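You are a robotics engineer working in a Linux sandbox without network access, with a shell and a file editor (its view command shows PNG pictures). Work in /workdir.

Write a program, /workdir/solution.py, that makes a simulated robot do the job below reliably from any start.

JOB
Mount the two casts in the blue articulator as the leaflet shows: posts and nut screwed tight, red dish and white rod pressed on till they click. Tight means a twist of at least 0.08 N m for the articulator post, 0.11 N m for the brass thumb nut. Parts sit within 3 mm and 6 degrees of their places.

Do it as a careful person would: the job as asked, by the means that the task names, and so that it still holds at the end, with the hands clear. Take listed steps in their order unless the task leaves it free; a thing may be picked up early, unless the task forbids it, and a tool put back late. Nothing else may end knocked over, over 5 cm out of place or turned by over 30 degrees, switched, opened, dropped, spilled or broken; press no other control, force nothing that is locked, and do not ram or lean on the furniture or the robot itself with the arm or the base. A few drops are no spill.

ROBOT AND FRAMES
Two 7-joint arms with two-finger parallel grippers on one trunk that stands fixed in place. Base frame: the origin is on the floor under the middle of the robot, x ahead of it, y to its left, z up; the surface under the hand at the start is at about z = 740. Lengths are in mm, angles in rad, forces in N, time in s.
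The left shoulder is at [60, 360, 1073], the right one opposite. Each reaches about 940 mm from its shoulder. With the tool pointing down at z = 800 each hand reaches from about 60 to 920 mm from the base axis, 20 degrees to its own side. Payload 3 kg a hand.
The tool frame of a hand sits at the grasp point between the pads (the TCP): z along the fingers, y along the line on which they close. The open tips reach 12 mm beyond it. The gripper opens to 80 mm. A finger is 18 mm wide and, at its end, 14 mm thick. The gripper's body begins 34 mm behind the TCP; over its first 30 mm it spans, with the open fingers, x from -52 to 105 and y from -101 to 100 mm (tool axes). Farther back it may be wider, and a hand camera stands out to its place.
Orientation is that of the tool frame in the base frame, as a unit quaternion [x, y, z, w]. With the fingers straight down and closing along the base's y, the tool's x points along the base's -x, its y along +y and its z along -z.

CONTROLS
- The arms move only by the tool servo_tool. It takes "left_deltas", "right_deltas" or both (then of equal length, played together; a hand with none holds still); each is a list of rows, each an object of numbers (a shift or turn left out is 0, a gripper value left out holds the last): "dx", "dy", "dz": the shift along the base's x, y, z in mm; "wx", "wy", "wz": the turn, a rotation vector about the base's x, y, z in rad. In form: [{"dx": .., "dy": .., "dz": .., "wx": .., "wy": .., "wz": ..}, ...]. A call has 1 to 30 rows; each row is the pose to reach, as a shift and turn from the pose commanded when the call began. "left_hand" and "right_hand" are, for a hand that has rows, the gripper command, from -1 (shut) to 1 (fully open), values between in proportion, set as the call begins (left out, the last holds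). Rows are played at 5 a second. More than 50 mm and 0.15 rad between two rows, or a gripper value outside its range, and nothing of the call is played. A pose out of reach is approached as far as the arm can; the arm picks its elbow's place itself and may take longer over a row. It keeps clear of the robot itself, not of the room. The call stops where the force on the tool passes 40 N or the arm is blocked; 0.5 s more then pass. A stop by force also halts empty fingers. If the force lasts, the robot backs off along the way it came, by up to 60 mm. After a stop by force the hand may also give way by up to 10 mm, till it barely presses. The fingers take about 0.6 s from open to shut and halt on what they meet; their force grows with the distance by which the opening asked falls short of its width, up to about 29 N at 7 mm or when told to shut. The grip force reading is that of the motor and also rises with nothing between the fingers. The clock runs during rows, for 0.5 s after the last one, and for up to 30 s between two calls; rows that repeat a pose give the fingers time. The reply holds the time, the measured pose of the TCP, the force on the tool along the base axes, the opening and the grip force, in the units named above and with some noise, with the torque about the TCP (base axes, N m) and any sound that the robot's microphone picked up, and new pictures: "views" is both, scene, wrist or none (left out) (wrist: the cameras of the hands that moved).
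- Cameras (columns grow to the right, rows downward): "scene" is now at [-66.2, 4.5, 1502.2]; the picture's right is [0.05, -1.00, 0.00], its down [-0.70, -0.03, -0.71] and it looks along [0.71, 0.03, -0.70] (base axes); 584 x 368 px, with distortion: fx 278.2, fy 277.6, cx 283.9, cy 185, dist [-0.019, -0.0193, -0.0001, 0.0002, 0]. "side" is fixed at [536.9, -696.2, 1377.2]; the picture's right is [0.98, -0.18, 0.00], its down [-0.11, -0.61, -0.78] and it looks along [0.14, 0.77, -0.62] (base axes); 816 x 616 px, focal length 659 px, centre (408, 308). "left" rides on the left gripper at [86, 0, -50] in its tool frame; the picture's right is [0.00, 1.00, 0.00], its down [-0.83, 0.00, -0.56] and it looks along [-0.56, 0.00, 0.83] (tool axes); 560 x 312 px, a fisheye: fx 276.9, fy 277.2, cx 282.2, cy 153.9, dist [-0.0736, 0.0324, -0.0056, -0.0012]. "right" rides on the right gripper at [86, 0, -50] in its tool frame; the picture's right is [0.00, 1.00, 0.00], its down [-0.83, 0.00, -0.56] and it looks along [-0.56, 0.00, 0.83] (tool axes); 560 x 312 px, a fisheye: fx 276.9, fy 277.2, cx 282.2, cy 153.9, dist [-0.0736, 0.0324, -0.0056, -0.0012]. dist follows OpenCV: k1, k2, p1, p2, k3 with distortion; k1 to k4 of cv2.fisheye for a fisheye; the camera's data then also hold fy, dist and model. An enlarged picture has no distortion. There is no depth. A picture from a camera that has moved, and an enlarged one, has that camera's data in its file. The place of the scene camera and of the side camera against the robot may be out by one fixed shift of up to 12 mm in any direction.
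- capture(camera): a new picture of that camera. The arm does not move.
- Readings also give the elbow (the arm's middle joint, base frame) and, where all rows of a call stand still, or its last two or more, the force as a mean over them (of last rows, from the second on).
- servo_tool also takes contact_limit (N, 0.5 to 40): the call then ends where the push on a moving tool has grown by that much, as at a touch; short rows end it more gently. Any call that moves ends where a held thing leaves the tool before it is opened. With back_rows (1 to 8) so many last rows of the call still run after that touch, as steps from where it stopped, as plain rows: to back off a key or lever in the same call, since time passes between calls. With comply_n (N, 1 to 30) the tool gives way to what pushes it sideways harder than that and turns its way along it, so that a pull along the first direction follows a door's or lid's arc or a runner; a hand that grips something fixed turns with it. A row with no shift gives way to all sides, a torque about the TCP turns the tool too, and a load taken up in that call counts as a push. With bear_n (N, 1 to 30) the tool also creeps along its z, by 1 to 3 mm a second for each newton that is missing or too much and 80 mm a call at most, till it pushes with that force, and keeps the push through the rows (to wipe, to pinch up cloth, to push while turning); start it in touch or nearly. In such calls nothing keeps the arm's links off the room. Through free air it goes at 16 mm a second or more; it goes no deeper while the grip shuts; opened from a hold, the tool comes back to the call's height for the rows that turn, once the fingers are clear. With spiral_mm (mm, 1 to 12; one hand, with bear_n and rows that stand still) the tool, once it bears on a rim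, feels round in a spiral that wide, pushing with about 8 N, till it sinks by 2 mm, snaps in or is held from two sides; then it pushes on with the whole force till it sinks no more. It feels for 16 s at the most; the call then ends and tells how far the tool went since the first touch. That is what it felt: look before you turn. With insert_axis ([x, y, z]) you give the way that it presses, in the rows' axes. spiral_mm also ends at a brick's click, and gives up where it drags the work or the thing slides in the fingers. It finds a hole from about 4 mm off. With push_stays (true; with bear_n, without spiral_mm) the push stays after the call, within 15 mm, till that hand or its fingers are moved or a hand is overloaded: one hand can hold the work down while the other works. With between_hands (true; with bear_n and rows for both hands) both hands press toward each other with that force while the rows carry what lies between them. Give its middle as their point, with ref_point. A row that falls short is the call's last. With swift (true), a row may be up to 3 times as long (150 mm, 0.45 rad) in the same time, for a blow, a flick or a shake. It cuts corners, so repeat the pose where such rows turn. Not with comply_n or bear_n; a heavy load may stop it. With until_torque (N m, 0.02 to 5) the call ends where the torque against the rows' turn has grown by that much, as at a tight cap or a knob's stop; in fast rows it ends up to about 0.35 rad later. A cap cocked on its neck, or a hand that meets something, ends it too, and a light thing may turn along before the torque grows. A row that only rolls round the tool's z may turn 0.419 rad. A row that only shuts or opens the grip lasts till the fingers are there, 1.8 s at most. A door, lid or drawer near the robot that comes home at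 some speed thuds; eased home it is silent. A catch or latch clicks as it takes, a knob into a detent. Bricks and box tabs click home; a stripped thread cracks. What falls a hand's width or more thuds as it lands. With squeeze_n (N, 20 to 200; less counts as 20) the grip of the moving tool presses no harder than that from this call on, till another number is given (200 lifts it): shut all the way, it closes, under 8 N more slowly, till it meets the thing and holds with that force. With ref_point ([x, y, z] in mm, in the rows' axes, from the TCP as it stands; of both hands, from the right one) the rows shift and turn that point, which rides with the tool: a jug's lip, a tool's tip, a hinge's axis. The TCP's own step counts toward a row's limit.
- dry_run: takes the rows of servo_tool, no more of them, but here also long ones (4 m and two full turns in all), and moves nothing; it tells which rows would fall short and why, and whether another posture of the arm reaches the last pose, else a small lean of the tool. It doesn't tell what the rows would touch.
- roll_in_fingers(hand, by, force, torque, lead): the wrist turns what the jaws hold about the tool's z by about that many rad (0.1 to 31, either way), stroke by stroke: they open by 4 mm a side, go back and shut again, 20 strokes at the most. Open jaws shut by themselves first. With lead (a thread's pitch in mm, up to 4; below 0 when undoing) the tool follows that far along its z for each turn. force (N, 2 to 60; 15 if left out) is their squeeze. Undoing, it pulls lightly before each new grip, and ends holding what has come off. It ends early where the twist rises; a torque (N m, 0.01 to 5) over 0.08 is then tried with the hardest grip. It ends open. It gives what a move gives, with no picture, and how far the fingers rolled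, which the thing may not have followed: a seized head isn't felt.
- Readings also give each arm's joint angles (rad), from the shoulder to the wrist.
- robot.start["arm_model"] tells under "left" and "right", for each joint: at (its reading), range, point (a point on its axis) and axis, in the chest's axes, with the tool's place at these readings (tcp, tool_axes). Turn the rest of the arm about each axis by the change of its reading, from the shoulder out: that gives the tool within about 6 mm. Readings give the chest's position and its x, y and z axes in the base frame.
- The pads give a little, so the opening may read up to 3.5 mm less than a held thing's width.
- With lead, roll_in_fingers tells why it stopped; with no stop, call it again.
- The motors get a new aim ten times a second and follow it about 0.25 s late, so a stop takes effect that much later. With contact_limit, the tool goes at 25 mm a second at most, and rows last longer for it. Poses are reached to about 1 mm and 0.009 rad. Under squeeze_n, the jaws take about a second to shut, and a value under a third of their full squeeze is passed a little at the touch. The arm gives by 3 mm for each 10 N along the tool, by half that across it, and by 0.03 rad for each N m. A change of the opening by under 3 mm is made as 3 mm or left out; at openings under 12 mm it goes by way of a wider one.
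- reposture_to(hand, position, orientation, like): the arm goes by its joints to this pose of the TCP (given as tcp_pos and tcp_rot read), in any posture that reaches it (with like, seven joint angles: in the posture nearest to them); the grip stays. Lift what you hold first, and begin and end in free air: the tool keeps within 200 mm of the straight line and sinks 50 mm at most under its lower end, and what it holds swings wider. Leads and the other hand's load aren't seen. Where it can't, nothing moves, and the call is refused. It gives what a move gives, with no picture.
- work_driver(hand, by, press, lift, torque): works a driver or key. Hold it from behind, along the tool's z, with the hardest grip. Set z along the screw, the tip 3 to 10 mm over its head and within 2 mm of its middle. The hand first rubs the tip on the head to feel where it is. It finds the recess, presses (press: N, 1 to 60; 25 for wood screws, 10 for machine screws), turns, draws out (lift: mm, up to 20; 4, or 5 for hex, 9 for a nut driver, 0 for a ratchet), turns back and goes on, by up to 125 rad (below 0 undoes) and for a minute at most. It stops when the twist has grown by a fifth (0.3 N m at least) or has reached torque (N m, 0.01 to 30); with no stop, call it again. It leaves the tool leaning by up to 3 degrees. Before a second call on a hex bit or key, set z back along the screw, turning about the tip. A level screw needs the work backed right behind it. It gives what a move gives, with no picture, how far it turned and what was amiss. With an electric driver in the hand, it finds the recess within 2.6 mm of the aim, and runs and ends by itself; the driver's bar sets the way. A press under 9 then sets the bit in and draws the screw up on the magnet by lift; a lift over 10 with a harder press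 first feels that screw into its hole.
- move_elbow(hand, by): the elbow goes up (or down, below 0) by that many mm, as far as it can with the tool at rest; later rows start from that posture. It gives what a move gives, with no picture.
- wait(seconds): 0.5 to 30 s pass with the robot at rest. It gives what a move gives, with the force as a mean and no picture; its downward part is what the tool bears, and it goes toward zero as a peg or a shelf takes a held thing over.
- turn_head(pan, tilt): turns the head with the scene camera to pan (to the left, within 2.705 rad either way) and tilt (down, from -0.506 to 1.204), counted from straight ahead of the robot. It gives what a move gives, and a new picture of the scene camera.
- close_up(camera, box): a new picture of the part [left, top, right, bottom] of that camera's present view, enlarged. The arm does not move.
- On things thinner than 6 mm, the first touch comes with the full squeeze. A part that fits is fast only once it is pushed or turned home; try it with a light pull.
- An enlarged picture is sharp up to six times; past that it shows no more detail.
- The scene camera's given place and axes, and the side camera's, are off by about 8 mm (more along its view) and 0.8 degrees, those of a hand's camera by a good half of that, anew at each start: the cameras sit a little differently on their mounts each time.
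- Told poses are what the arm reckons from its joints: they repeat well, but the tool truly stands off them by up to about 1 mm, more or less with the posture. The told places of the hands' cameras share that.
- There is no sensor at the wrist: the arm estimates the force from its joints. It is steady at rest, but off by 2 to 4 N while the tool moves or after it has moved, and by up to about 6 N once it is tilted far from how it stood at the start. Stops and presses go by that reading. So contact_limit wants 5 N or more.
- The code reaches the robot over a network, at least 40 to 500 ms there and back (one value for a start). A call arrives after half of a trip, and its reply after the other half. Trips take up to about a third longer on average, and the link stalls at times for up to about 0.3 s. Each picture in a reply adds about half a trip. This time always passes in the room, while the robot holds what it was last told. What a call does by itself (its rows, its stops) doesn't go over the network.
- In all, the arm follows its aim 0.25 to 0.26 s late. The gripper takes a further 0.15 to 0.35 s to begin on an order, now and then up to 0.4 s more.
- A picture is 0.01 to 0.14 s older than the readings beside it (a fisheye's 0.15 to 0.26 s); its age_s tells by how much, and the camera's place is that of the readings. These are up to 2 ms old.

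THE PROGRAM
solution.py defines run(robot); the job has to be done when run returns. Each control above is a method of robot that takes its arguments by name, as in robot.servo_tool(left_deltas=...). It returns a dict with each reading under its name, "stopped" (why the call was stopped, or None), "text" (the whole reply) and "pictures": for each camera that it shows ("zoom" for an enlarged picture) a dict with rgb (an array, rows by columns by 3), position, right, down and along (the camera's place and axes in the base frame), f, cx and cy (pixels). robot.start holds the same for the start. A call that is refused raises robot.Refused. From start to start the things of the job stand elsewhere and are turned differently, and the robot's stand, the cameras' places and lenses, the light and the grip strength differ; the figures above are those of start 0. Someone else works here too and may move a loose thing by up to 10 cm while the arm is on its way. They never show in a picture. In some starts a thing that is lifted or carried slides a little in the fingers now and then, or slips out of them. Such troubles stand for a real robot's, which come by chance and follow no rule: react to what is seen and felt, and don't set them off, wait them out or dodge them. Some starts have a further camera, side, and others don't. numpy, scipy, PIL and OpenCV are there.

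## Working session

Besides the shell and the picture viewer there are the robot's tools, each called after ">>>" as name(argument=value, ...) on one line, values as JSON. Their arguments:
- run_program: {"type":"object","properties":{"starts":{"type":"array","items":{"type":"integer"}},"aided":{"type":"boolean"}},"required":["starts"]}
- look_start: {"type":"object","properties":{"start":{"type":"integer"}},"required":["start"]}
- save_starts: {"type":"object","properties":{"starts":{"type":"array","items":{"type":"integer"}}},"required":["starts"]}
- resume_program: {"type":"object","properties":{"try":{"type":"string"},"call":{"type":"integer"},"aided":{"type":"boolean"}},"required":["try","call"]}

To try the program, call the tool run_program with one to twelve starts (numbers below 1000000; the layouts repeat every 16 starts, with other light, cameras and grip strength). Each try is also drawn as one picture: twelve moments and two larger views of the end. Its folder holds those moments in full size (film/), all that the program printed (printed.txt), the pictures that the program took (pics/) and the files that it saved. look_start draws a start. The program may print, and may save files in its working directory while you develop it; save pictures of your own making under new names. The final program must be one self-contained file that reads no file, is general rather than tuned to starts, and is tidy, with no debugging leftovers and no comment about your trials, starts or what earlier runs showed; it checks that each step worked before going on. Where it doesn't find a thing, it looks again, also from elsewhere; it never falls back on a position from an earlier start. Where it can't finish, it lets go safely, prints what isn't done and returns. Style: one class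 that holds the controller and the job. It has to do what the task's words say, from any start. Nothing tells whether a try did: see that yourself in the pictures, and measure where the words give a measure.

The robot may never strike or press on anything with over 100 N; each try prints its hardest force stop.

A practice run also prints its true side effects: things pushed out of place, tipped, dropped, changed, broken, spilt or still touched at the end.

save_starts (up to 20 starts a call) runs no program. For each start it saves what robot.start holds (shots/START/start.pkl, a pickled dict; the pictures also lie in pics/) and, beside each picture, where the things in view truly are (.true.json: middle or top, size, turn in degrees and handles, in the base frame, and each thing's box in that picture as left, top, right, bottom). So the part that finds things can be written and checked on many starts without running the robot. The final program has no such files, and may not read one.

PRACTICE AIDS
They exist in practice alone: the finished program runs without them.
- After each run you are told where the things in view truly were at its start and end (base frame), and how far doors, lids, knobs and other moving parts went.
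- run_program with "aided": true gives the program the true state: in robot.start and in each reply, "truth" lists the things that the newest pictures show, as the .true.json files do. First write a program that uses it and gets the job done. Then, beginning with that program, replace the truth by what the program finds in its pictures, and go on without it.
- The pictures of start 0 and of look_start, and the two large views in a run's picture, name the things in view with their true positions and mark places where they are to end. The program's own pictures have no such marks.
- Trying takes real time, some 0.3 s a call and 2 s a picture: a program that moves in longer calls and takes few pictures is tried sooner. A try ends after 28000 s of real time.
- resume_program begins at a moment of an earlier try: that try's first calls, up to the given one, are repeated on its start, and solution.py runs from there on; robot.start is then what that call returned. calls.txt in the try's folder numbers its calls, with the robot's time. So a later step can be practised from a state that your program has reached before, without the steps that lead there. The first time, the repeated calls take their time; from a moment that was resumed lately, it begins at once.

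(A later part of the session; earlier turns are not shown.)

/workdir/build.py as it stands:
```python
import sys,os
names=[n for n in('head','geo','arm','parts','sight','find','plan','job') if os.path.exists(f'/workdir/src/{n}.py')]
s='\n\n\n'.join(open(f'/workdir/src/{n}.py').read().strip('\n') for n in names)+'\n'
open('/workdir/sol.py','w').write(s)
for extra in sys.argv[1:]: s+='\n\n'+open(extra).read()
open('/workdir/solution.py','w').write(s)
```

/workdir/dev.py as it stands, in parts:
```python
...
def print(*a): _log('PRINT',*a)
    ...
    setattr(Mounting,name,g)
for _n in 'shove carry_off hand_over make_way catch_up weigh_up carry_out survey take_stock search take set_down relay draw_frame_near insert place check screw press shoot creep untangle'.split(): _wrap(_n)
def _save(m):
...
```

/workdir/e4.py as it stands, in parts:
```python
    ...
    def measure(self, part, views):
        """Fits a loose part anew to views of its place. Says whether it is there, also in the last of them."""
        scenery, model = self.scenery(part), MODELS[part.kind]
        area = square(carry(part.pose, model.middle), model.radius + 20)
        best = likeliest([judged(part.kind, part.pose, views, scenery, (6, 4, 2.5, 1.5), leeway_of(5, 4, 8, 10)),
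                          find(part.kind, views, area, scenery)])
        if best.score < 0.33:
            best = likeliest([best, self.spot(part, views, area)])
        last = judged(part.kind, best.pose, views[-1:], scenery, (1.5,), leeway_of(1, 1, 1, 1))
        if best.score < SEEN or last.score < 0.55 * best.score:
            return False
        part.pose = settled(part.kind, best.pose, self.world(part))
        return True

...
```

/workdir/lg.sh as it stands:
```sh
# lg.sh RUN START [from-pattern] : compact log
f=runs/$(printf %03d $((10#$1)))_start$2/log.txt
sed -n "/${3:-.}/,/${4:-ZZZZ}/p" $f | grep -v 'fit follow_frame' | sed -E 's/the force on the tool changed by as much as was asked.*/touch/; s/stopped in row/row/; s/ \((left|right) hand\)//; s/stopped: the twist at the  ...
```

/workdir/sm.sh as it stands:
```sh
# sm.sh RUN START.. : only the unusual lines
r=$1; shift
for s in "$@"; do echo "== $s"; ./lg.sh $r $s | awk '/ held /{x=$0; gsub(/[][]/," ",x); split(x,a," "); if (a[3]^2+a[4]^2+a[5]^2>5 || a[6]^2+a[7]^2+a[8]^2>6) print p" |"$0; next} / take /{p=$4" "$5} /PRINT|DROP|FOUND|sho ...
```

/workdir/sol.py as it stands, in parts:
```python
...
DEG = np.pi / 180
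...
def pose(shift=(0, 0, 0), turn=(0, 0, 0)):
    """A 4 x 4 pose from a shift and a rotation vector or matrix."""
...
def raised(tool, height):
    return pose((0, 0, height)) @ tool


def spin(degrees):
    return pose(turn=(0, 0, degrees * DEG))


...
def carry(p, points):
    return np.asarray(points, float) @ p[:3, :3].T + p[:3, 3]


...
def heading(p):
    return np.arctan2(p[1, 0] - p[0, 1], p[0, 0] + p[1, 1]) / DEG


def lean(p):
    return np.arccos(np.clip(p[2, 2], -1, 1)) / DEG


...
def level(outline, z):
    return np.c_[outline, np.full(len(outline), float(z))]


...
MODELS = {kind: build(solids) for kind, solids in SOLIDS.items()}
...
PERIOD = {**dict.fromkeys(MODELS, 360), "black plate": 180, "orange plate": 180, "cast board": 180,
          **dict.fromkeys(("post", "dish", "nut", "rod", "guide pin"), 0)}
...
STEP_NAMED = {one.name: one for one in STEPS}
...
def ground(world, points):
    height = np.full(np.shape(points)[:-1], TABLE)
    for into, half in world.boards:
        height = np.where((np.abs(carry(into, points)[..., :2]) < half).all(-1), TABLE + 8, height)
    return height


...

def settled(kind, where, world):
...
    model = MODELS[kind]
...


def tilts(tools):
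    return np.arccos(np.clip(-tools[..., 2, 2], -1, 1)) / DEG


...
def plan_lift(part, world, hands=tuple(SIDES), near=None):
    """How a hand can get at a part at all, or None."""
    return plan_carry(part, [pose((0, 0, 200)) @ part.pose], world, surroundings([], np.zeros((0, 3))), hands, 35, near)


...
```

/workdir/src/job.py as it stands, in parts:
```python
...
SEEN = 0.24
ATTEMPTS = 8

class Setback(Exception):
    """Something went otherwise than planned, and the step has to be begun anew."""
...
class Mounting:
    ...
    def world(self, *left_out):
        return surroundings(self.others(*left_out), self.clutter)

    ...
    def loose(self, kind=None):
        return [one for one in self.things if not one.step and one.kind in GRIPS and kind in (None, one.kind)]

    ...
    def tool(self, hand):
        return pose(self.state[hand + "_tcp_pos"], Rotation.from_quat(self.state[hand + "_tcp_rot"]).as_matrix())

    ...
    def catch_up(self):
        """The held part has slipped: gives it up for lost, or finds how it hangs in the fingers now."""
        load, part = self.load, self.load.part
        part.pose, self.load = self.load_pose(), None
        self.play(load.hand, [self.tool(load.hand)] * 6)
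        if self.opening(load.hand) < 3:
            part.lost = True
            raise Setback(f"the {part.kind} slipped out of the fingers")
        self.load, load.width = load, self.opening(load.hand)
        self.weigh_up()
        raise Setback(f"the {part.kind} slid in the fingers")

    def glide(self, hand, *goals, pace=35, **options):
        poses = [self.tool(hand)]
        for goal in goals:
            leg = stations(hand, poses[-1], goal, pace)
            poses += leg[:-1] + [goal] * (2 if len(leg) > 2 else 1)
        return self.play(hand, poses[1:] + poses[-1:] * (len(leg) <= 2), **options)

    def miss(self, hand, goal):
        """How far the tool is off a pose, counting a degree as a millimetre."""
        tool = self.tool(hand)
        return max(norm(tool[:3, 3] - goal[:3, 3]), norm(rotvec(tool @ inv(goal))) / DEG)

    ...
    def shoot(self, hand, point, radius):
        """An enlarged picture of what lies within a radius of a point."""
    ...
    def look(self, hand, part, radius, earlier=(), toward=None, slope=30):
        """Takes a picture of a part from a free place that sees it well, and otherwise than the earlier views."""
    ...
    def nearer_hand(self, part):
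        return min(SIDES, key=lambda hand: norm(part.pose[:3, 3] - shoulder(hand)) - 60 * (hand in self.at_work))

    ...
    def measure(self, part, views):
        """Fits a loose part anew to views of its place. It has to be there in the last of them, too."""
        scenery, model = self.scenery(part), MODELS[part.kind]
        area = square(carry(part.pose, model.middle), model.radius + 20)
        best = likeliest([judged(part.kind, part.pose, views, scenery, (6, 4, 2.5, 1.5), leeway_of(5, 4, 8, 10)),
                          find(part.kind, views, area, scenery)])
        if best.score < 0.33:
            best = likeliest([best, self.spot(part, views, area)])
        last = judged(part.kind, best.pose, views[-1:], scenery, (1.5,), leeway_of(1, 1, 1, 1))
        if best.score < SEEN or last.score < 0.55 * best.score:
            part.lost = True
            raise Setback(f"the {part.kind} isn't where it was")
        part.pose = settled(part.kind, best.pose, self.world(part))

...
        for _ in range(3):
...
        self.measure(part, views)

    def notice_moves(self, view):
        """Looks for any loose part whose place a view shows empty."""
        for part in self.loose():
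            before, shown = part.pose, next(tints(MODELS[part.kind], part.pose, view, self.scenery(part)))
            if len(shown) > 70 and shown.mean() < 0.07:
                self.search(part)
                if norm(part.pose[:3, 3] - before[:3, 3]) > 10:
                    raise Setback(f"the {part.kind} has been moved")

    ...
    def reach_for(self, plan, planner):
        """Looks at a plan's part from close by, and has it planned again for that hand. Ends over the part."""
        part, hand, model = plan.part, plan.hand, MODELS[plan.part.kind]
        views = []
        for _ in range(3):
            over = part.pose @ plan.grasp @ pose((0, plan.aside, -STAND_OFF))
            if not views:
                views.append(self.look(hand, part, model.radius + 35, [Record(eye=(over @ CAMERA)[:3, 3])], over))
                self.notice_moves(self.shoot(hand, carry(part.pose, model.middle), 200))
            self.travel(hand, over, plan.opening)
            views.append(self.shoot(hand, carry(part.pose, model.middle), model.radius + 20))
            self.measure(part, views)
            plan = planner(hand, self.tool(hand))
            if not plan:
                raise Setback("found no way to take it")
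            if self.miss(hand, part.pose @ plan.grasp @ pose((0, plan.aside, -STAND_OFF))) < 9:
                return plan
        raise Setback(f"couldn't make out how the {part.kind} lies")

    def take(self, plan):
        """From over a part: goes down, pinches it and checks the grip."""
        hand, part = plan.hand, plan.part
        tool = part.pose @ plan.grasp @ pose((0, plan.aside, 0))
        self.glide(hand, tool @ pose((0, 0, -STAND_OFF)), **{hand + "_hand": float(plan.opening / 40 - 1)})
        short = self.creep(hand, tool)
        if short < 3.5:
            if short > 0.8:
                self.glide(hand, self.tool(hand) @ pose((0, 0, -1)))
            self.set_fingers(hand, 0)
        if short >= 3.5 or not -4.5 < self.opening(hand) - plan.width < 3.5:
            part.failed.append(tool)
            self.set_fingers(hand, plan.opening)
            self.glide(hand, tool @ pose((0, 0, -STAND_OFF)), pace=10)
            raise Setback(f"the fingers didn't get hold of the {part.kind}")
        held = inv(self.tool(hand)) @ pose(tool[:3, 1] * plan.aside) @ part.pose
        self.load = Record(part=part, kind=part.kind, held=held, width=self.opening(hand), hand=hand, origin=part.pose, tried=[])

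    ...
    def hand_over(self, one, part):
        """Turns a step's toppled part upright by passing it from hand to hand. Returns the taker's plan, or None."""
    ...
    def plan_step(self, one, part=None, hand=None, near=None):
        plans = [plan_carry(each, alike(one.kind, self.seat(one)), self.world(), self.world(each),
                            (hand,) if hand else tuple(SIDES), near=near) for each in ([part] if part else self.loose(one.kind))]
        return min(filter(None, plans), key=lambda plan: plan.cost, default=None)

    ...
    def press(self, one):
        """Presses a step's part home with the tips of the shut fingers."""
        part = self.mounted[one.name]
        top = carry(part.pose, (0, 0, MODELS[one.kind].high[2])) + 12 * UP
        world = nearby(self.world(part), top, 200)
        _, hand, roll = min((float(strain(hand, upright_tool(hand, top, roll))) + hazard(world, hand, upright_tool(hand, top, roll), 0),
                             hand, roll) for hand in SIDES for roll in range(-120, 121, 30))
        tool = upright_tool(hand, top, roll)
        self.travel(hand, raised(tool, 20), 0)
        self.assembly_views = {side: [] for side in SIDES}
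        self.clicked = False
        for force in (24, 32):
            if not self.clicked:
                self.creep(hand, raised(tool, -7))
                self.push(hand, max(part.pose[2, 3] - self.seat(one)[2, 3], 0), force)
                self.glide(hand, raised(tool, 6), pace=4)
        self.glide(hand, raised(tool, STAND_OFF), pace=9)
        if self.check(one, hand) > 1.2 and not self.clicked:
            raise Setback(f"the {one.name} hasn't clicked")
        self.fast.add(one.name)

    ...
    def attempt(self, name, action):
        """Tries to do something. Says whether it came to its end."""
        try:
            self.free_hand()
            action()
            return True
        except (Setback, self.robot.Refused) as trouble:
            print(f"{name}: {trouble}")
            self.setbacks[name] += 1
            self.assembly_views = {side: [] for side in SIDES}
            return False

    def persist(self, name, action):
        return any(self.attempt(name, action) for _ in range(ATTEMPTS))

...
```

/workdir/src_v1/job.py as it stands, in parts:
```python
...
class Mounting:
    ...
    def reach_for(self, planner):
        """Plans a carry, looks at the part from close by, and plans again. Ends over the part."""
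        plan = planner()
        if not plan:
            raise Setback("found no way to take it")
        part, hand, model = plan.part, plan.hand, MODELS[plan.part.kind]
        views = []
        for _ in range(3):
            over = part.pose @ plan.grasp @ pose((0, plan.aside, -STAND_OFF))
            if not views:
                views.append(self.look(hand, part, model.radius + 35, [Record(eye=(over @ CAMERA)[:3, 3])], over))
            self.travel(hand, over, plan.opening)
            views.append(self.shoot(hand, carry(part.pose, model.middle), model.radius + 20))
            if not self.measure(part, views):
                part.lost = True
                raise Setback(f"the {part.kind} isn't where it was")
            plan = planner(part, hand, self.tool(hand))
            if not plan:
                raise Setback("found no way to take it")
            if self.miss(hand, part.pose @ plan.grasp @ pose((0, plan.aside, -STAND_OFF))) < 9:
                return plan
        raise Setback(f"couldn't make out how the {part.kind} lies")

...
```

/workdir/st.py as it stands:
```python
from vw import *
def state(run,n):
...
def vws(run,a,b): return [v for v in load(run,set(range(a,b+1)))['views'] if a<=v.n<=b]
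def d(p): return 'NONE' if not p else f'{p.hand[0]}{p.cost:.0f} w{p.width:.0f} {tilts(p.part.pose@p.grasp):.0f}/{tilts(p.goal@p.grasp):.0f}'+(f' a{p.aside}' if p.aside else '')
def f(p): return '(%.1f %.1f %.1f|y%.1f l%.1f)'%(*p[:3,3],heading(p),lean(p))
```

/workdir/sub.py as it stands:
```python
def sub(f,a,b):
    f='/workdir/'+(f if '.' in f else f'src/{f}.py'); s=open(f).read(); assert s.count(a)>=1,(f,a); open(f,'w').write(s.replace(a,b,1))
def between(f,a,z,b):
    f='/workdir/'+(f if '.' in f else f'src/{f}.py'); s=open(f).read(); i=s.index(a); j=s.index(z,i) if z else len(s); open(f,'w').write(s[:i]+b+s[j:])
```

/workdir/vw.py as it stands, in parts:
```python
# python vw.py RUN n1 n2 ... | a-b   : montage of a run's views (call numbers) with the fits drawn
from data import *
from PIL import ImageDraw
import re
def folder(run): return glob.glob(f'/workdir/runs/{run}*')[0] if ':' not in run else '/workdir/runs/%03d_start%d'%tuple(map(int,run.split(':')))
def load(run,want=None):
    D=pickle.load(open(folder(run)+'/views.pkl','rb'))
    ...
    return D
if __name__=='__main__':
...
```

```bash
cd /workdir && cat > e.py <<'E'
from sub import *
between('plan','def settled','def tilts','''def settled(kind, where, world):
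    """A measured pose, set level on the ground where it nearly is, and never below it.
    A round part is turned to have its y level."""
    model = MODELS[kind]
    middle, points = carry(where, model.middle), carry(where, model.coarse)
    flat = spin(heading(where) if PERIOD[kind] else 0)
    flat[:3, 3] = middle - carry(flat, model.middle)
    floor = float(ground(world, middle))
    if lean(where) < np.clip(150 / model.high[1], 4, 10) and abs(flat[2, 3] - floor) < 3 and kind != "guide pin":
        return raised(flat, floor - flat[2, 3])
    sunk = (ground(world, points) - points[:, 2]).max()
    where = raised(where, sunk if 0 < sunk < 3 else 0)
    return where @ spin(np.arctan2(where[2, 1], where[2, 0]) / DEG if PERIOD[kind] == 0 and lean(where) > 4 else 0)


''')
sub('job','''    def notice_moves(''','''    def inspect(self, part):
        """Measures a loose part anew from close by."""
        hand, views = self.nearer_hand(part), []
        for _ in range(3):
            views.append(self.look(hand, part, MODELS[part.kind].radius + 45, views))
        self.notice_moves(self.shoot(hand, carry(part.pose, MODELS[part.kind].middle), 200))
        self.measure(part, views)

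    def notice_moves(''')
sub('job','''Says whether it is there, also in the last of them."""''','''It has to be there in the last of them, too."""''')
sub('job','''            return False
        part.pose = settled(part.kind, best.pose, self.world(part))
        return True
''','''            part.lost = True
            raise Setback(f"the {part.kind} isn't where it was")
        part.pose = settled(part.kind, best.pose, self.world(part))
''')
sub('job','''            if not self.measure(part, views):
                part.lost = True
                raise Setback(f"the {part.kind} isn't where it was")
''','''            self.measure(part, views)
''')
sub('job','''        if not plan:
            for part in self.loose(one.kind):
                plan = plan or self.hand_over(one, part)''','''        if not plan:
            for part in self.loose(one.kind):
                self.inspect(part)
            plan = self.plan_step(one)
        if not plan:
            for part in self.loose(one.kind):
                plan = plan or self.hand_over(one, part)''')
E
python e.py; python build.py dev.py; N=22 ./sm.sh 20 18 23 31; cat > t33.py <<'E'
from st import *
m=state('20:17',274); p=m.loose('nut')[0]; print(f(p.pose)); p.pose=settled('nut',p.pose,m.world(p)); print(f(p.pose),d(m.plan_step(STEP_NAMED['nut'])),d(plan_lift(p,m.world())))
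m=state('20:20',153); th,m.clutter,m.wood=pickle.load(open(f'stock20.pkl','rb')); p=m.loose('dish')[0]; p.pose=settled('dish',p.pose,m.world(p)); print(f(p.pose),d(m.plan_step(STEP_NAMED['red dish'])))
E
python t33.py
```

```text
== 18
post right | 189 held [ 3.2 1.4 18.5] [-0.8 -0.2 0.2]
 189 PRINT left post: the post slid in the fingers
post right | 244 held [ 1.7 0.3 13.5] [-1.2 -6.6 0.3]
 244 PRINT left post: the post slid in the fingers
 755 #234 press red dish
lower cast | 847 #266 servo {} [618.1 64.3 839.3] F [-0. 1. 0.] w 0.0 | row 9: the held thing left the tool
 854 PRINT lower cast: the lower cast slipped out of the fingers
 875 FOUND (609.6 89.0 746.9|y-6.7 l14.7) mid [603. 87. 767.] []
 1606 PRINT The casts are mounted.
== 23
 114 PRINT left post: the fingers didn't get hold of the frame
 1309 PRINT white rod: found no way to take it
 1309 #348 hand_over white rod rod
 1309 #348 relay rod
 1391 PRINT white rod: a part had to be moved first
 1416 PRINT white rod: found no way to take it
 1416 #372 hand_over white rod rod
 1416 #372 relay rod
 1500 PRINT white rod: a part had to be moved first
 1528 PRINT white rod: found no way to take it
 1528 #399 hand_over white rod rod
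 1528 #399 relay rod
 1598 PRINT white rod: a part had to be moved first
 1761 PRINT The casts are mounted.
== 31
 1090 #324 hand_over white rod rod
 1090 #324 relay rod
 1159 PRINT white rod: a part had to be moved first
 1300 PRINT The casts are mounted.
(703.5 22.0 746.8|y170.9 l7.5)
(704.4 21.9 748.0|y0.0 l0.0) r5 w27 10/10 r3 w27 10/10
(812.5 269.2 740.0|y0.0 l0.0) l5 w32 0/0
```

```bash
cd /workdir && ./lg.sh 20 23 'draw_frame' 'place left' | grep -v "take_stock" | cut -c1-190 | head -22; ./lg.sh 20 18 'place red dish' 'place lower' | grep -v "fit " | cut -c1-190; cat > t34.py <<'E'
from st import *
import glob
for run,n in (('20:31',324),('20:23',None),('20:17',323),('20:17',335),('20:17',377)):
    if n is None: n=max(k for k in (int(x.split('_')[-1][:-4]) for x in glob.glob(folder(run)+'/state_*')) if k<348)
    m=state(run,n); p=m.loose('rod')[0]; a=f(p.pose); p.pose=settled('rod',p.pose,m.world(p)); print(run,a,f(p.pose),d(m.plan_step(STEP_NAMED['white rod'])),d(plan_lift(p,m.world())))
E
python t34.py
```

```text
 84 #47 draw_frame_near 
 96 fit measure frame 2 0.67/0.63 (783.9 -31.1 738.6|y-0.8 l0.1) d [ 0.3 -0.4 -1.4]
 96 fit measure frame 1 0.59/0.54 (783.9 -31.2 738.7|y-0.8 l0.1) d [ 0.1 -0.1 0.1]
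 96 #52 take frame right cost3.1 (715.9 -30.2 772.3|y89 t0.0) -> (605.9 -28.7 772.3|y89 t0.0) open22 aside0
 106 creep short 0.8 (716.0 -30.6 773.1|y89 t0.2)
 114 PRINT left post: the fingers didn't get hold of the frame
 114 #58 draw_frame_near 
 135 fit measure frame 2 0.57/0.52 (784.2 -31.2 739.4|y-0.7 l0.2) d [ 0.4 -0.1 -0.6]
 135 fit measure frame 1 0.60/0.54 (784.3 -31.0 739.7|y-0.7 l0.2) d [0. 0.2 0.3]
 135 #64 take frame left cost4.7 (716.3 -30.4 772.3|y-91 t0.0) -> (606.3 -29.1 772.3|y-91 t0.0) open22 aside0
 144 creep short 0.4 (716.6 -30.8 772.7|y-90 t0.1)
 146 width 7.6
 165 #74 place left post
 693 #213 place red dish
 713 #218 take dish left cost2.7 (749.5 123.4 764.0|y-75 t0.0) -> (608.0 -16.0 774.0|y-76 t0.0) open48 aside0
 720 creep short 0.3 (749.6 123.2 764.3|y-75 t0.6)
 722 width 30.0
 733 creep short -0.1 (608.6 -16.2 792.3|y-76 t0.3)
 733 held [-0.7 -0.1 0.1] [ 0.1 0.5 -0. ]
 733 #225 insert red dish left 
 735 #227 servo {cl6} [608.4 -16.1 775.5] F [-0. -1. 2.] w 30.0 | row 10: touch
 738 creep short 3.0 (608.4 -16.1 775.5|y-76 t0.6)
 738 insert True [ 0.3 -0.5 1. ]
 755 CHECK red dish (-0.0 0.2 1.5|y-0.0 l0.3) nominal (-0.0 0.2 1.5|y-0.0 l0.3)
 755 #234 press red dish
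 774 #239 servo {cl7.0} [609.3 -16.6 784.3] F [0. 0. 4.] w 0.0 | row 9: touch
 777 creep short 7.2 (609.3 -16.6 784.3|y137 t0.1)
 785 #243 servo {cl7.0} [607.4 -16.5 784.2] F [-2. -1. 4.] w 0.0 | row 5: touch
 787 creep short 7.2 (607.4 -16.5 784.2|y137 t0.1)
 787 #244 servo {cl32} [607.5 -17. 782.8] F [-10. -5. 26.] w 0.0 | heard: snap
 805 CHECK red dish (-0.1 0.2 -0.1|y0.0 l0.6) nominal (-0.1 0.2 -0.1|y0.0 l0.6)
 805 #251 place lower cast
20:31 (651.2 -113.4 754.2|y-157.1 l90.1) (651.2 -113.4 755.1|y-157.1 l90.1) NONE r4 w14 10/10
20:23 (752.7 -203.3 756.0|y12.0 l91.3) (752.7 -203.3 756.0|y12.0 l91.3) r11 w14 23/68 r4 w14 11/11
20:17 (697.9 -60.7 754.1|y-35.5 l89.6) (697.9 -60.7 755.0|y-35.5 l89.6) r10 w14 33/57 r2 w14 0/0Traceback (most recent call last):
  File "/workdir/t34.py", line 5, in <module>
    m=state(run,n); p=m.loose('rod')[0]; a=f(p.pose); p.pose=settled('rod',p.pose,m.world(p)); print(run,a,f(p.pose),d(m.plan_step(STEP_NAMED['white rod'])),d(plan_lift(p,m.world())))
  File "/workdir/st.py", line 3, in state
    m=Mounting.__new__(Mounting); m.__dict__.update(pickle.load(open(folder(run)+f'/state_{n}.pkl','rb'))); [t.__dict__.setdefault('passed',0) for t in m.things]; return m
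                                                                ~~~~^^^^^^^^^^^^^^^^^^^^^^^^^^^^^^^^^^^^
FileNotFoundError: [Errno 2] No such file or directory: '/workdir/runs/020_start17/state_335.pkl'
```

```bash
cd /workdir && cat > e.py <<'E'
from sub import *
sub('job','''            if short > 0.8:
                self.glide(hand, self.tool(hand) @ pose((0, 0, -1)))
''','''            if self.state["stopped"]:
                self.glide(hand, self.tool(hand) @ pose((0, 0, -1)))
            elif self.miss(hand, tool) > 0.6:
                self.glide(hand, tool)
''')
sub('job','for force in (24, 32):','for force in (26, 32, 35):')
sub('job','ATTEMPTS = 8','ATTEMPTS = 12')
sub('dev.py',"'shove carry_off","'inspect shove carry_off")
E
python e.py; python build.py dev.py; python -c "import sol"
```

```text
(no output)
```

>>> run_program(starts=[32,35,37,45,46,24,25,26])

```text
start 32: the program ran to its end; ended at 1217 s after 385 calls; force stops 0; side effects: none; picture: runs/021_start32/film.png
truly, at the start (base frame, mm): blue articulator frame middle [750.0, 30.0, 755.0], turned -90.0 degrees; black mounting plate middle [671.0, 166.0, 754.0], turned -87.0 degrees; yellow lower cast middle [668.0, 253.0, 769.0], turned -87.0 degrees; purple bite record middle [638.0, 355.0, 753.0], turned 88.0 degrees; green upper cast middle [763.0, 350.0, 769.0], turned -87.0 degrees; orange mounting plate middle [765.0, 254.0, 765.0], turned -87.0 degrees; blue articulator bow middle [691.0, -272.0, 765.0], turned 81.0 degrees; guide pin middle [749.0, -152.0, 819.0], turned -89.0 degrees; articulator post middle [721.0, -103.0, 800.0], turned -89.0 degrees; articulator post middle [783.0, -102.0, 800.0], turned -89.0 degrees; red guide dish middle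 [769.0, 170.0, 754.0], turned -87.0 degrees; brass thumb nut middle [661.0, -104.0, 755.0], turned -89.0 degrees; white rest rod middle [666.0, -141.0, 755.0], turned -60.0 degrees; address label middle [659.0, -430.0, 815.0], turned -90.0 degrees; wooden parts board middle [722.0, -203.0, 765.0], turned -89.0 degrees; grey cast board middle [715.0, 260.0, 744.0], turned -87.0 degrees
truly, at the end (base frame, mm): blue articulator frame middle [652.0, 31.0, 755.0], turned -91.0 degrees; black mounting plate middle [658.0, 31.0, 764.0], turned -91.0 degrees; yellow lower cast middle [655.0, 32.0, 787.0], turned -91.0 degrees; purple bite record middle [647.0, 32.0, 810.0], turned -92.0 degrees; green upper cast middle [655.0, 31.0, 833.0], turned -93.0 degrees; orange mounting plate middle [658.0, 31.0, 867.0], turned -94.0 degrees; blue articulator bow middle [653.0, 31.0, 868.0], turned -92.0 degrees; guide pin middle [584.0, 34.0, 839.0], turned -95.0 degrees; articulator post middle [723.0, 85.0, 811.0], turned -25.0 degrees; articulator post middle [721.0, -25.0, 811.0], turned -86.0 degrees; red guide dish middle [584.0, 32.0, 764.0], turned -90.0 degrees; brass thumb nut middle [657.0, 31.0, 880.0], turned -119.0 degrees; white rest rod middle [706.0, 29.0, 895.0], turned 77.0 degrees; address label middle [659.0, -430.0, 815.0], turned -90.0 degrees; folded teal t-shirt middle [694.0, 532.0, 792.0], turned -90.0 degrees; folded teal t-shirt middle [695.0, 533.0, 771.0], turned -89.0 degrees
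  1216 PRINT The casts are mounted.

start 35: the program ran to its end; ended at 1636 s after 536 calls; force stops 0; side effects: none; picture: runs/021_start35/film.png
truly, at the start (base frame, mm): blue articulator frame middle [791.0, 69.0, 755.0], turned -94.0 degrees; black mounting plate middle [701.0, 216.0, 754.0], turned -89.0 degrees; yellow lower cast middle [700.0, 303.0, 769.0], turned -89.0 degrees; purple bite record middle [695.0, 396.0, 753.0], turned -89.0 degrees; green upper cast middle [798.0, 398.0, 769.0], turned -89.0 degrees; orange mounting plate middle [798.0, 302.0, 765.0], turned -89.0 degrees; blue articulator bow middle [750.0, -210.0, 765.0], turned -90.0 degrees; guide pin middle [778.0, -103.0, 819.0], turned -90.0 degrees; articulator post middle [750.0, -55.0, 800.0], turned -90.0 degrees; articulator post middle [812.0, -55.0, 800.0], turned -90.0 degrees; red guide dish middle [799.0, 218.0, 754.0], turned -89.0 degrees; brass thumb nut middle [690.0, -55.0, 755.0], turned -90.0 degrees; white rest rod middle [705.0, -106.0, 755.0], turned 12.0 degrees; address label middle [709.0, -380.0, 815.0], turned -90.0 degrees; label feeder middle [741.0, -380.0, 777.0], turned -90.0 degrees; wooden parts board middle [750.0, -155.0, 765.0], turned -90.0 degrees
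truly, at the end (base frame, mm): blue articulator frame middle [682.0, 76.0, 755.0], turned -94.0 degrees; black mounting plate middle [689.0, 76.0, 764.0], turned -94.0 degrees; yellow lower cast middle [686.0, 76.0, 787.0], turned -94.0 degrees; purple bite record middle [678.0, 77.0, 810.0], turned -94.0 degrees; green upper cast middle [686.0, 77.0, 833.0], turned -96.0 degrees; orange mounting plate middle [689.0, 77.0, 867.0], turned -96.0 degrees; blue articulator bow middle [684.0, 77.0, 868.0], turned -94.0 degrees; guide pin middle [616.0, 82.0, 839.0], turned -93.0 degrees; articulator post middle [756.0, 126.0, 811.0], turned -91.0 degrees; articulator post middle [749.0, 16.0, 810.0], turned -91.0 degrees; red guide dish middle [615.0, 81.0, 764.0], turned -93.0 degrees; brass thumb nut middle [689.0, 77.0, 880.0], turned -150.0 degrees; white rest rod middle [737.0, 73.0, 895.0], turned 40.0 degrees; address label middle [709.0, -380.0, 815.0], turned -90.0 degrees; folded teal t-shirt middle [744.0, 582.0, 792.0], turned -90.0 degrees; folded teal t-shirt middle [745.0, 583.0, 771.0], turned -89.0 degrees
  1636 PRINT The casts are mounted.

start 37: the program ran to its end; ended at 1214 s after 409 calls; force stops 0; side effects: none; picture: runs/021_start37/film.png
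truly, at the start (base frame, mm): blue articulator frame middle [750.0, -20.0, 755.0], turned -90.0 degrees; black mounting plate middle [652.0, 123.0, 754.0], turned -90.0 degrees; yellow lower cast middle [652.0, 210.0, 769.0], turned -90.0 degrees; purple bite record middle [649.0, 303.0, 753.0], turned -90.0 degrees; green upper cast middle [792.0, 267.0, 767.0], turned 180.0 degrees; orange mounting plate middle [750.0, 207.0, 765.0], turned -90.0 degrees; blue articulator bow middle [701.0, -310.0, 765.0], turned -90.0 degrees; guide pin middle [728.0, -203.0, 819.0], turned -90.0 degrees; articulator post middle [700.0, -155.0, 800.0], turned -90.0 degrees; articulator post middle [762.0, -155.0, 800.0], turned -90.0 degrees; red guide dish middle [750.0, 123.0, 754.0], turned -90.0 degrees; brass thumb nut middle [595.0, -185.0, 749.0], turned -73.0 degrees; white rest rod middle [682.0, -207.0, 755.0], turned 154.0 degrees; address label middle [659.0, -480.0, 815.0], turned -90.0 degrees; grey cast board middle [700.0, 215.0, 744.0], turned -90.0 degrees; wooden parts board middle [700.0, -255.0, 765.0], turned -90.0 degrees
truly, at the end (base frame, mm): blue articulator frame middle [671.0, -21.0, 755.0], turned -90.0 degrees; black mounting plate middle [677.0, -21.0, 764.0], turned -91.0 degrees; yellow lower cast middle [674.0, -20.0, 787.0], turned -91.0 degrees; purple bite record middle [666.0, -20.0, 810.0], turned -92.0 degrees; green upper cast middle [675.0, -20.0, 833.0], turned -92.0 degrees; orange mounting plate middle [678.0, -21.0, 867.0], turned -92.0 degrees; blue articulator bow middle [673.0, -21.0, 868.0], turned -90.0 degrees; guide pin middle [604.0, -20.0, 839.0], turned -91.0 degrees; articulator post middle [741.0, 35.0, 811.0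], turned -55.0 degrees; articulator post middle [741.0, -75.0, 811.0], turned -117.0 degrees; red guide dish middle [603.0, -21.0, 764.0], turned -90.0 degrees; brass thumb nut middle [678.0, -21.0, 880.0], turned -95.0 degrees; white rest rod middle [726.0, -21.0, 895.0], turned 110.0 degrees; address label middle [659.0, -480.0, 815.0], turned -90.0 degrees; folded teal t-shirt middle [694.0, 482.0, 792.0], turned -90.0 degrees; label feeder middle [691.0, -480.0, 777.0], turned -90.0 degrees
  1214 PRINT The casts are mounted.

start 45: the program ran to its end; ended at 1255 s after 432 calls; force stops 0; side effects: none; picture: runs/021_start45/film.png
truly, at the start (base frame, mm): blue articulator frame middle [710.0, 21.0, 755.0], turned -89.0 degrees; black mounting plate middle [652.0, 173.0, 754.0], turned -90.0 degrees; yellow lower cast middle [652.0, 260.0, 769.0], turned -90.0 degrees; purple bite record middle [608.0, 350.0, 753.0], turned 148.0 degrees; green upper cast middle [778.0, 342.0, 769.0], turned -96.0 degrees; orange mounting plate middle [750.0, 257.0, 765.0], turned -90.0 degrees; blue articulator bow middle [660.0, -266.0, 765.0], turned -176.0 degrees; guide pin middle [728.0, -154.0, 819.0], turned -90.0 degrees; articulator post middle [700.0, -105.0, 800.0], turned -90.0 degrees; articulator post middle [762.0, -105.0, 800.0], turned -90.0 degrees; red guide dish middle [750.0, 173.0, 754.0], turned -90.0 degrees; brass thumb nut middle [640.0, -105.0, 755.0], turned -90.0 degrees; white rest rod middle [633.0, -149.0, 755.0], turned 68.0 degrees; address label middle [659.0, -430.0, 815.0], turned -90.0 degrees; grey cast board middle [700.0, 265.0, 744.0], turned -90.0 degrees; label feeder middle [691.0, -430.0, 777.0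], turned -90.0 degrees
truly, at the end (base frame, mm): blue articulator frame middle [682.0, 20.0, 755.0], turned -89.0 degrees; black mounting plate middle [688.0, 20.0, 764.0], turned -89.0 degrees; yellow lower cast middle [685.0, 21.0, 787.0], turned -89.0 degrees; purple bite record middle [677.0, 21.0, 810.0], turned -90.0 degrees; green upper cast middle [685.0, 22.0, 833.0], turned -91.0 degrees; orange mounting plate middle [688.0, 22.0, 867.0], turned -91.0 degrees; blue articulator bow middle [683.0, 22.0, 868.0], turned -89.0 degrees; guide pin middle [614.0, 21.0, 839.0], turned -87.0 degrees; articulator post middle [750.0, 77.0, 810.0], turned -89.0 degrees; articulator post middle [753.0, -33.0, 811.0], turned -87.0 degrees; red guide dish middle [614.0, 18.0, 764.0], turned -90.0 degrees; brass thumb nut middle [688.0, 22.0, 880.0], turned -124.0 degrees; white rest rod middle [736.0, 22.0, 895.0], turned 82.0 degrees; address label middle [659.0, -430.0, 815.0], turned -90.0 degrees; folded teal t-shirt middle [694.0, 532.0, 792.0], turned -90.0 degrees; folded teal t-shirt middle [695.0, 533.0, 771.0], turned -89.0 degrees
  1255 PRINT The casts are mounted.

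start 46: the program ran to its end; ended at 1979 s after 592 calls; force stops 0; side effects: none; picture: runs/021_start46/film.png
truly, at the start (base frame, mm): blue articulator frame middle [742.0, 27.0, 755.0], turned -91.0 degrees; black mounting plate middle [652.0, 173.0, 754.0], turned -90.0 degrees; yellow lower cast middle [652.0, 260.0, 769.0], turned -90.0 degrees; purple bite record middle [649.0, 353.0, 753.0], turned -90.0 degrees; green upper cast middle [719.0, 356.0, 769.0], turned 79.0 degrees; orange mounting plate middle [750.0, 257.0, 765.0], turned -90.0 degrees; blue articulator bow middle [700.0, -260.0, 765.0], turned -90.0 degrees; guide pin middle [728.0, -153.0, 819.0], turned -90.0 degrees; articulator post middle [700.0, -105.0, 800.0], turned -90.0 degrees; articulator post middle [762.0, -105.0, 800.0], turned -90.0 degrees; red guide dish middle [801.0, 338.0, 753.0], turned -72.0 degrees; brass thumb nut middle [613.0, -84.0, 755.0], turned -90.0 degrees; white rest rod middle [669.0, -147.0, 755.0], turned -4.0 degrees; address label middle [659.0, -430.0, 815.0], turned -90.0 degrees; grey cast board middle [700.0, 265.0, 744.0], turned -90.0 degrees; label feeder middle [691.0, -430.0, 777.0], turned -90.0 degrees
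truly, at the end (base frame, mm): blue articulator frame middle [630.0, 30.0, 755.0], turned -91.0 degrees; black mounting plate middle [636.0, 30.0, 764.0], turned -91.0 degrees; yellow lower cast middle [634.0, 31.0, 787.0], turned -91.0 degrees; purple bite record middle [625.0, 31.0, 810.0], turned -92.0 degrees; green upper cast middle [634.0, 30.0, 833.0], turned -92.0 degrees; orange mounting plate middle [637.0, 30.0, 867.0], turned -91.0 degrees; blue articulator bow middle [631.0, 30.0, 868.0], turned -89.0 degrees; guide pin middle [562.0, 29.0, 839.0], turned 23.0 degrees; articulator post middle [701.0, 84.0, 810.0], turned -60.0 degrees; articulator post middle [699.0, -26.0, 810.0], turned -90.0 degrees; red guide dish middle [562.0, 31.0, 764.0], turned -39.0 degrees; brass thumb nut middle [637.0, 30.0, 880.0], turned -121.0 degrees; white rest rod middle [684.0, 30.0, 895.0], turned 109.0 degrees; address label middle [659.0, -430.0, 815.0], turned -90.0 degrees; folded teal t-shirt middle [694.0, 532.0, 792.0], turned -90.0 degrees; folded teal t-shirt middle [695.0, 533.0, 771.0], turned -89.0 degrees
  1979 PRINT The casts are mounted.

start 24: the program ran to its end; ended at 1232 s after 367 calls; force stops 0; side effects: none; picture: runs/021_start24/film.png
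truly, at the start (base frame, mm): blue articulator frame middle [733.0, 70.0, 755.0], turned -88.0 degrees; black mounting plate middle [652.0, 223.0, 754.0], turned -90.0 degrees; yellow lower cast middle [652.0, 310.0, 769.0], turned -90.0 degrees; purple bite record middle [649.0, 403.0, 753.0], turned -90.0 degrees; green upper cast middle [815.0, 407.0, 764.0], turned -90.0 degrees; orange mounting plate middle [750.0, 307.0, 765.0], turned -90.0 degrees; blue articulator bow middle [701.0, -210.0, 765.0], turned -90.0 degrees; guide pin middle [728.0, -103.0, 819.0], turned -90.0 degrees; articulator post middle [700.0, -55.0, 800.0], turned -90.0 degrees; articulator post middle [762.0, -55.0, 800.0], turned -90.0 degrees; red guide dish middle [750.0, 223.0, 754.0], turned -90.0 degrees; brass thumb nut middle [597.0, -38.0, 751.0], turned 82.0 degrees; white rest rod middle [681.0, -99.0, 755.0], turned -136.0 degrees; address label middle [659.0, -380.0, 815.0], turned -90.0 degrees; wooden parts board middle [700.0, -155.0, 765.0], turned -90.0 degrees; label feeder middle [691.0, -380.0, 777.0], turned -90.0 degrees
truly, at the end (base frame, mm): blue articulator frame middle [697.0, 70.0, 755.0], turned -88.0 degrees; black mounting plate middle [703.0, 70.0, 764.0], turned -88.0 degrees; yellow lower cast middle [700.0, 71.0, 787.0], turned -88.0 degrees; purple bite record middle [692.0, 71.0, 810.0], turned -88.0 degrees; green upper cast middle [700.0, 72.0, 833.0], turned -90.0 degrees; orange mounting plate middle [703.0, 71.0, 867.0], turned -90.0 degrees; blue articulator bow middle [698.0, 71.0, 868.0], turned -88.0 degrees; guide pin middle [629.0, 69.0, 839.0], turned -88.0 degrees; articulator post middle [765.0, 127.0, 811.0], turned -86.0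 degrees; articulator post middle [769.0, 17.0, 810.0], turned -88.0 degrees; red guide dish middle [629.0, 67.0, 764.0], turned -89.0 degrees; brass thumb nut middle [703.0, 71.0, 880.0], turned 44.0 degrees; white rest rod middle [751.0, 73.0, 895.0], turned 113.0 degrees; folded teal t-shirt middle [694.0, 582.0, 792.0], turned -90.0 degrees; address label middle [659.0, -380.0, 815.0], turned -90.0 degrees; folded teal t-shirt middle [695.0, 583.0, 771.0], turned -89.0 degrees
  1231 PRINT The casts are mounted.

start 25: the program ran to its end; ended at 1181 s after 408 calls; force stops 0; side effects: none; picture: runs/021_start25/film.png
truly, at the start (base frame, mm): blue articulator frame middle [750.0, 30.0, 755.0], turned -90.0 degrees; black mounting plate middle [609.0, 171.0, 754.0], turned -16.0 degrees; yellow lower cast middle [652.0, 260.0, 769.0], turned -90.0 degrees; purple bite record middle [649.0, 353.0, 753.0], turned -90.0 degrees; green upper cast middle [761.0, 339.0, 769.0], turned -22.0 degrees; orange mounting plate middle [750.0, 257.0, 765.0], turned -90.0 degrees; blue articulator bow middle [700.0, -260.0, 765.0], turned -90.0 degrees; guide pin middle [728.0, -153.0, 819.0], turned -90.0 degrees; articulator post middle [700.0, -105.0, 800.0], turned -90.0 degrees; articulator post middle [762.0, -105.0, 800.0], turned -90.0 degrees; red guide dish middle [750.0, 173.0, 754.0], turned -90.0 degrees; brass thumb nut middle [619.0, -81.0, 755.0], turned 58.0 degrees; white rest rod middle [642.0, -150.0, 755.0], turned -80.0 degrees; address label middle [659.0, -430.0, 815.0], turned -90.0 degrees; label feeder middle [691.0, -430.0, 777.0], turned -90.0 degrees; wooden parts board middle [700.0, -205.0, 765.0], turned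 -90.0 degrees
truly, at the end (base frame, mm): blue articulator frame middle [653.0, 31.0, 755.0], turned -90.0 degrees; black mounting plate middle [659.0, 30.0, 764.0], turned -90.0 degrees; yellow lower cast middle [656.0, 31.0, 787.0], turned -92.0 degrees; purple bite record middle [648.0, 31.0, 810.0], turned -92.0 degrees; green upper cast middle [656.0, 31.0, 833.0], turned -93.0 degrees; orange mounting plate middle [659.0, 30.0, 867.0], turned -92.0 degrees; blue articulator bow middle [653.0, 30.0, 868.0], turned -90.0 degrees; guide pin middle [584.0, 29.0, 839.0], turned -91.0 degrees; articulator post middle [723.0, 85.0, 810.0], turned -91.0 degrees; articulator post middle [722.0, -25.0, 810.0], turned -61.0 degrees; red guide dish middle [585.0, 31.0, 764.0], turned -91.0 degrees; brass thumb nut middle [658.0, 30.0, 880.0], turned 34.0 degrees; white rest rod middle [706.0, 30.0, 895.0], turned 79.0 degrees; address label middle [659.0, -430.0, 815.0], turned -90.0 degrees; folded teal t-shirt middle [694.0, 532.0, 792.0], turned -90.0 degrees; folded teal t-shirt middle [695.0, 533.0, 771.0], turned -89.0 degrees
  1181 PRINT The casts are mounted.

start 26: the program ran to its end; ended at 1359 s after 426 calls; force stops 0; side effects: none; picture: runs/021_start26/film.png
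truly, at the start (base frame, mm): blue articulator frame middle [750.0, 80.0, 755.0], turned -90.0 degrees; black mounting plate middle [652.0, 223.0, 754.0], turned -90.0 degrees; yellow lower cast middle [652.0, 310.0, 769.0], turned -90.0 degrees; purple bite record middle [649.0, 403.0, 753.0], turned -90.0 degrees; green upper cast middle [736.0, 399.0, 769.0], turned 67.0 degrees; orange mounting plate middle [750.0, 307.0, 765.0], turned -90.0 degrees; blue articulator bow middle [693.0, -212.0, 760.0], turned 177.0 degrees; guide pin middle [728.0, -104.0, 819.0], turned -90.0 degrees; articulator post middle [700.0, -55.0, 800.0], turned -90.0 degrees; articulator post middle [762.0, -55.0, 800.0], turned -90.0 degrees; red guide dish middle [750.0, 223.0, 754.0], turned -90.0 degrees; brass thumb nut middle [625.0, -30.0, 755.0], turned 140.0 degrees; white rest rod middle [632.0, -94.0, 755.0], turned -62.0 degrees; address label middle [659.0, -380.0, 815.0], turned -90.0 degrees; wooden parts board middle [700.0, -155.0, 765.0], turned -90.0 degrees; label feeder middle [691.0, -380.0, 777.0], turned -90.0 degrees
truly, at the end (base frame, mm): blue articulator frame middle [660.0, 80.0, 755.0], turned -90.0 degrees; black mounting plate middle [666.0, 80.0, 764.0], turned -90.0 degrees; yellow lower cast middle [663.0, 80.0, 787.0], turned -91.0 degrees; purple bite record middle [655.0, 80.0, 810.0], turned -92.0 degrees; green upper cast middle [663.0, 80.0, 833.0], turned -93.0 degrees; orange mounting plate middle [666.0, 80.0, 867.0], turned -93.0 degrees; blue articulator bow middle [661.0, 80.0, 868.0], turned -91.0 degrees; guide pin middle [592.0, 82.0, 839.0], turned -89.0 degrees; articulator post middle [730.0, 135.0, 810.0], turned -90.0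 degrees; articulator post middle [730.0, 25.0, 811.0], turned -86.0 degrees; red guide dish middle [592.0, 80.0, 764.0], turned -90.0 degrees; brass thumb nut middle [666.0, 80.0, 880.0], turned 112.0 degrees; white rest rod middle [714.0, 79.0, 895.0], turned 83.0 degrees; folded teal t-shirt middle [694.0, 582.0, 792.0], turned -90.0 degrees; address label middle [659.0, -380.0, 815.0], turned -90.0 degrees; folded teal t-shirt middle [695.0, 583.0, 771.0], turned -89.0 degrees
  1359 PRINT The casts are mounted.
```

```bash
cd /workdir; for r in 020_start18 020_start23 020_start31 $(ls runs | grep 021); do echo $r $(grep "CHECK guide pin" runs/$r/log.txt | tail -1 | sed 's/.*nominal/pin/') $(grep "CHECK bow" runs/$r/log.txt | sed 's/.*nominal//' | sed -n '1p;$p' | tr -d '\n') $(grep "CHECK white" runs/$r/log.txt | tail -1 | sed 's/.*rod/rod/;s/nominal.*//') snaps $(grep -c snap runs/$r/log.txt); done; N=14 ./sm.sh 21 32 35 37 45 46 24 25 26 | cut -c1-130
```

```text
020_start18 pin (1.4 2.1 0.6|y-1.3 l0.8) (-0.1 -0.0 0.2|y-0.7 l0.4) (-0.1 0.6 -0.1|y-1.8 l0.5) rod (-0.3 -0.1 0.5|y0.0 l0.3) snaps 2
020_start23 pin (-0.0 0.4 0.5|y-0.2 l0.8) (1.6 0.4 0.3|y-0.5 l0.4) (1.1 0.6 0.0|y-0.2 l0.2) rod (0.1 -0.4 0.7|y-0.0 l0.7) snaps 2
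020_start31 pin (1.1 2.3 0.9|y-0.9 l0.2) (0.6 -0.4 0.3|y-0.2 l0.4) (1.5 0.8 0.3|y-1.5 l0.6) rod (-0.1 0.2 -0.1|y-0.0 l0.7) snaps 2
021_start24 pin (0.9 2.0 0.5|y-0.6 l0.5) (1.2 1.2 0.3|y0.4 l0.3) (0.6 1.6 0.2|y-0.7 l0.3) rod (-0.2 0.1 1.1|y-0.0 l0.4) snaps 2
021_start25 pin (-0.4 -1.8 0.7|y0.8 l0.1) (0.4 -0.1 0.1|y-0.5 l0.5) (0.2 -0.5 0.4|y0.8 l0.2) rod (-0.7 0.5 1.3|y0.0 l0.1) snaps 2
021_start26 pin (1.4 2.9 0.5|y-0.9 l0.7) (0.3 -0.2 0.3|y0.0 l0.3) (0.7 0.6 0.2|y-1.3 l0.5) rod (-0.1 0.2 0.1|y-0.0 l0.3) snaps 2
021_start32 pin (0.4 1.8 0.4|y-1.5 l0.6) (0.5 1.0 0.2|y-0.6 l0.3) (0.3 0.7 -0.1|y-1.5 l0.6) rod (-0.2 -0.6 0.0|y-0.0 l1.2) snaps 2
021_start35 pin (1.5 1.7 0.6|y-0.4 l0.0) (0.6 0.0 0.2|y-0.2 l0.5) (0.9 1.4 0.1|y-0.8 l1.1) rod (0.1 0.6 -0.2|y0.0 l0.7) snaps 2
021_start37 pin (2.1 0.5 0.5|y-0.7 l0.5) (0.9 0.3 0.2|y-0.5 l0.4) (1.1 -0.8 0.1|y-0.9 l0.7) rod (0.2 -3.0 0.2|y-0.0 l4.0) snaps 2
021_start45 pin (1.3 2.7 -0.9|y-0.9 l0.7) (0.3 1.1 -0.6|y0.1 l0.5) (-0.5 1.8 -0.3|y-0.7 l0.9) rod (-0.6 0.1 0.5|y-0.0 l0.5) snaps 2
021_start46 pin (0.4 -0.4 0.9|y1.5 l0.6) (1.3 0.5 -0.1|y0.1 l0.2) (-1.3 0.4 0.1|y-0.1 l0.5) rod (-0.3 -1.0 0.3|y-0.0 l0.7) snaps 2
== 32
 1216 PRINT The casts are mounted.
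== 35
post right | 305 #112 servo {} [766.7 9.9 885. ] F [1. 0. 0.] w 0.0 | row 6: the held thing left the tool
 309 PRINT right post: the post slipped out of the fingers
 324 FOUND (802.7 -18.9 750.7|y-89.4 l90.0) mid [802. 34. 751.] []
 341 #128 hand_over right post post
 341 #128 relay post
 341 #128 carry_off post
 390 PRINT right post: found no way to take it
 413 #143 hand_over right post post
 413 #143 shove post
 463 PRINT right post: a part had to be moved first
 480 FOUND (810.1 -15.2 749.9|y-87.8 l89.2) mid [808. 37. 751.] []
 494 #163 hand_over right post post
 494 #163 relay post
 494 #163 carry_off post
== 37
upper cast | 644 held [-0.6 0.3 -0.2] [-0.5 0.8 2.4]
 1020 #337 hand_over white rod rod
 1020 #337 relay rod
 1086 PRINT white rod: a part had to be moved first
 1214 PRINT The casts are mounted.
== 45
 657 PRINT orange plate: the orange plate isn't where it was
 680 FOUND (735.6 342.9 748.0|y1.1 l0.0) mid [736. 343. 765.] []
 778 #305 servo SPIRAL [714.3 21.1 879.4] F [-1. 1. 0.] w 37.7 | : [1.1, 0.6, -19.6] / row 3: it sank and bears again
 829 #328 servo SPIRAL [686.2 21.2 893.4] F [0. 0. 0.] w 24.5 | : [-4.1, 0.7, -5.2] / row 3: it sank and bears again,
 1069 #361 hand_over white rod rod
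 1069 #361 relay rod
 1140 PRINT white rod: a part had to be moved first
 1255 PRINT The casts are mounted.
== 46
frame right | 118 #56 servo {} [659.4 28.9 775.5] F [-3. -4. -2.] w 0.0 | row 4: the held thing left the tool
 168 FOUND (738.5 27.1 740.0|y-0.9 l0.0) mid [738. 27. 758.] []
 168 PRINT left post: the frame has moved
 193 PRINT left post: the fingers didn't get hold of the frame
bow right | 984 held [-2.8 -0.3 4.1] [ 0.4 -3.2 0.6]
guide pin | 1370 #412 servo {} [ 591.7 -109.8 933. ] F [-1. -1. -2.] w 0.0 | row 8: the held thing left the tool
 1375 PRINT guide pin: the guide pin slipped out of the fingers
 1397 FOUND (568.2 105.4 804.3|y170.5 l85.9) mid [638. 94. 809.] []
 1432 PRINT guide pin: the guide pin isn't where it was
 1458 FOUND (713.0 -80.9 747.2|y-61.7 l4.9) mid [710. -76. 817.] []
 1550 FOUND (545.1 -286.3 778.9|y-78.8 l103.1) mid [ 532. -219. 763.] []
 1550 PRINT guide pin: the guide pin has been moved
 1587 FOUND (740.6 101.6 765.0|y74.0 l73.2) mid [722. 37. 785.] []
 1587 PRINT guide pin: the guide pin has been moved
== 24
 1231 PRINT The casts are mounted.
== 25
 532 #183 press red dish
 688 PRINT orange plate: the orange plate isn't where it was
 711 FOUND (686.0 304.2 748.0|y-1.3 l0.0) mid [686. 304. 765.] []
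 1181 PRINT The casts are mounted.
== 26
black plate | 525 #150 servo {} [654.5 194.4 823. ] F [-0. -0. -2.] w 24.1 | row 4: the held thing left the tool
 529 PRINT black plate: the black plate slipped out of the fingers
 550 FOUND (653.7 202.3 748.0|y-180.0 l0.0) mid [654. 202. 754.] []
bite record | 738 held [2.4 0.4 1.3] [ 0.1 -0.4 0.5]
bow right | 899 held [ 3.3 -0.3 2.4] [-0.2 2.3 -0.1]
guide pin | 1275 #392 servo {} [728.7 -98.9 924.9] F [-0. 1. 0.] w 0.0 | row 7: the held thing left the tool
 1279 PRINT guide pin: the guide pin slipped out of the fingers
 1290 FOUND (729.7 -102.7 747.8|y-0.3 l3.0) mid [ 726. -102. 818.] []
 1359 PRINT The casts are mounted.
```

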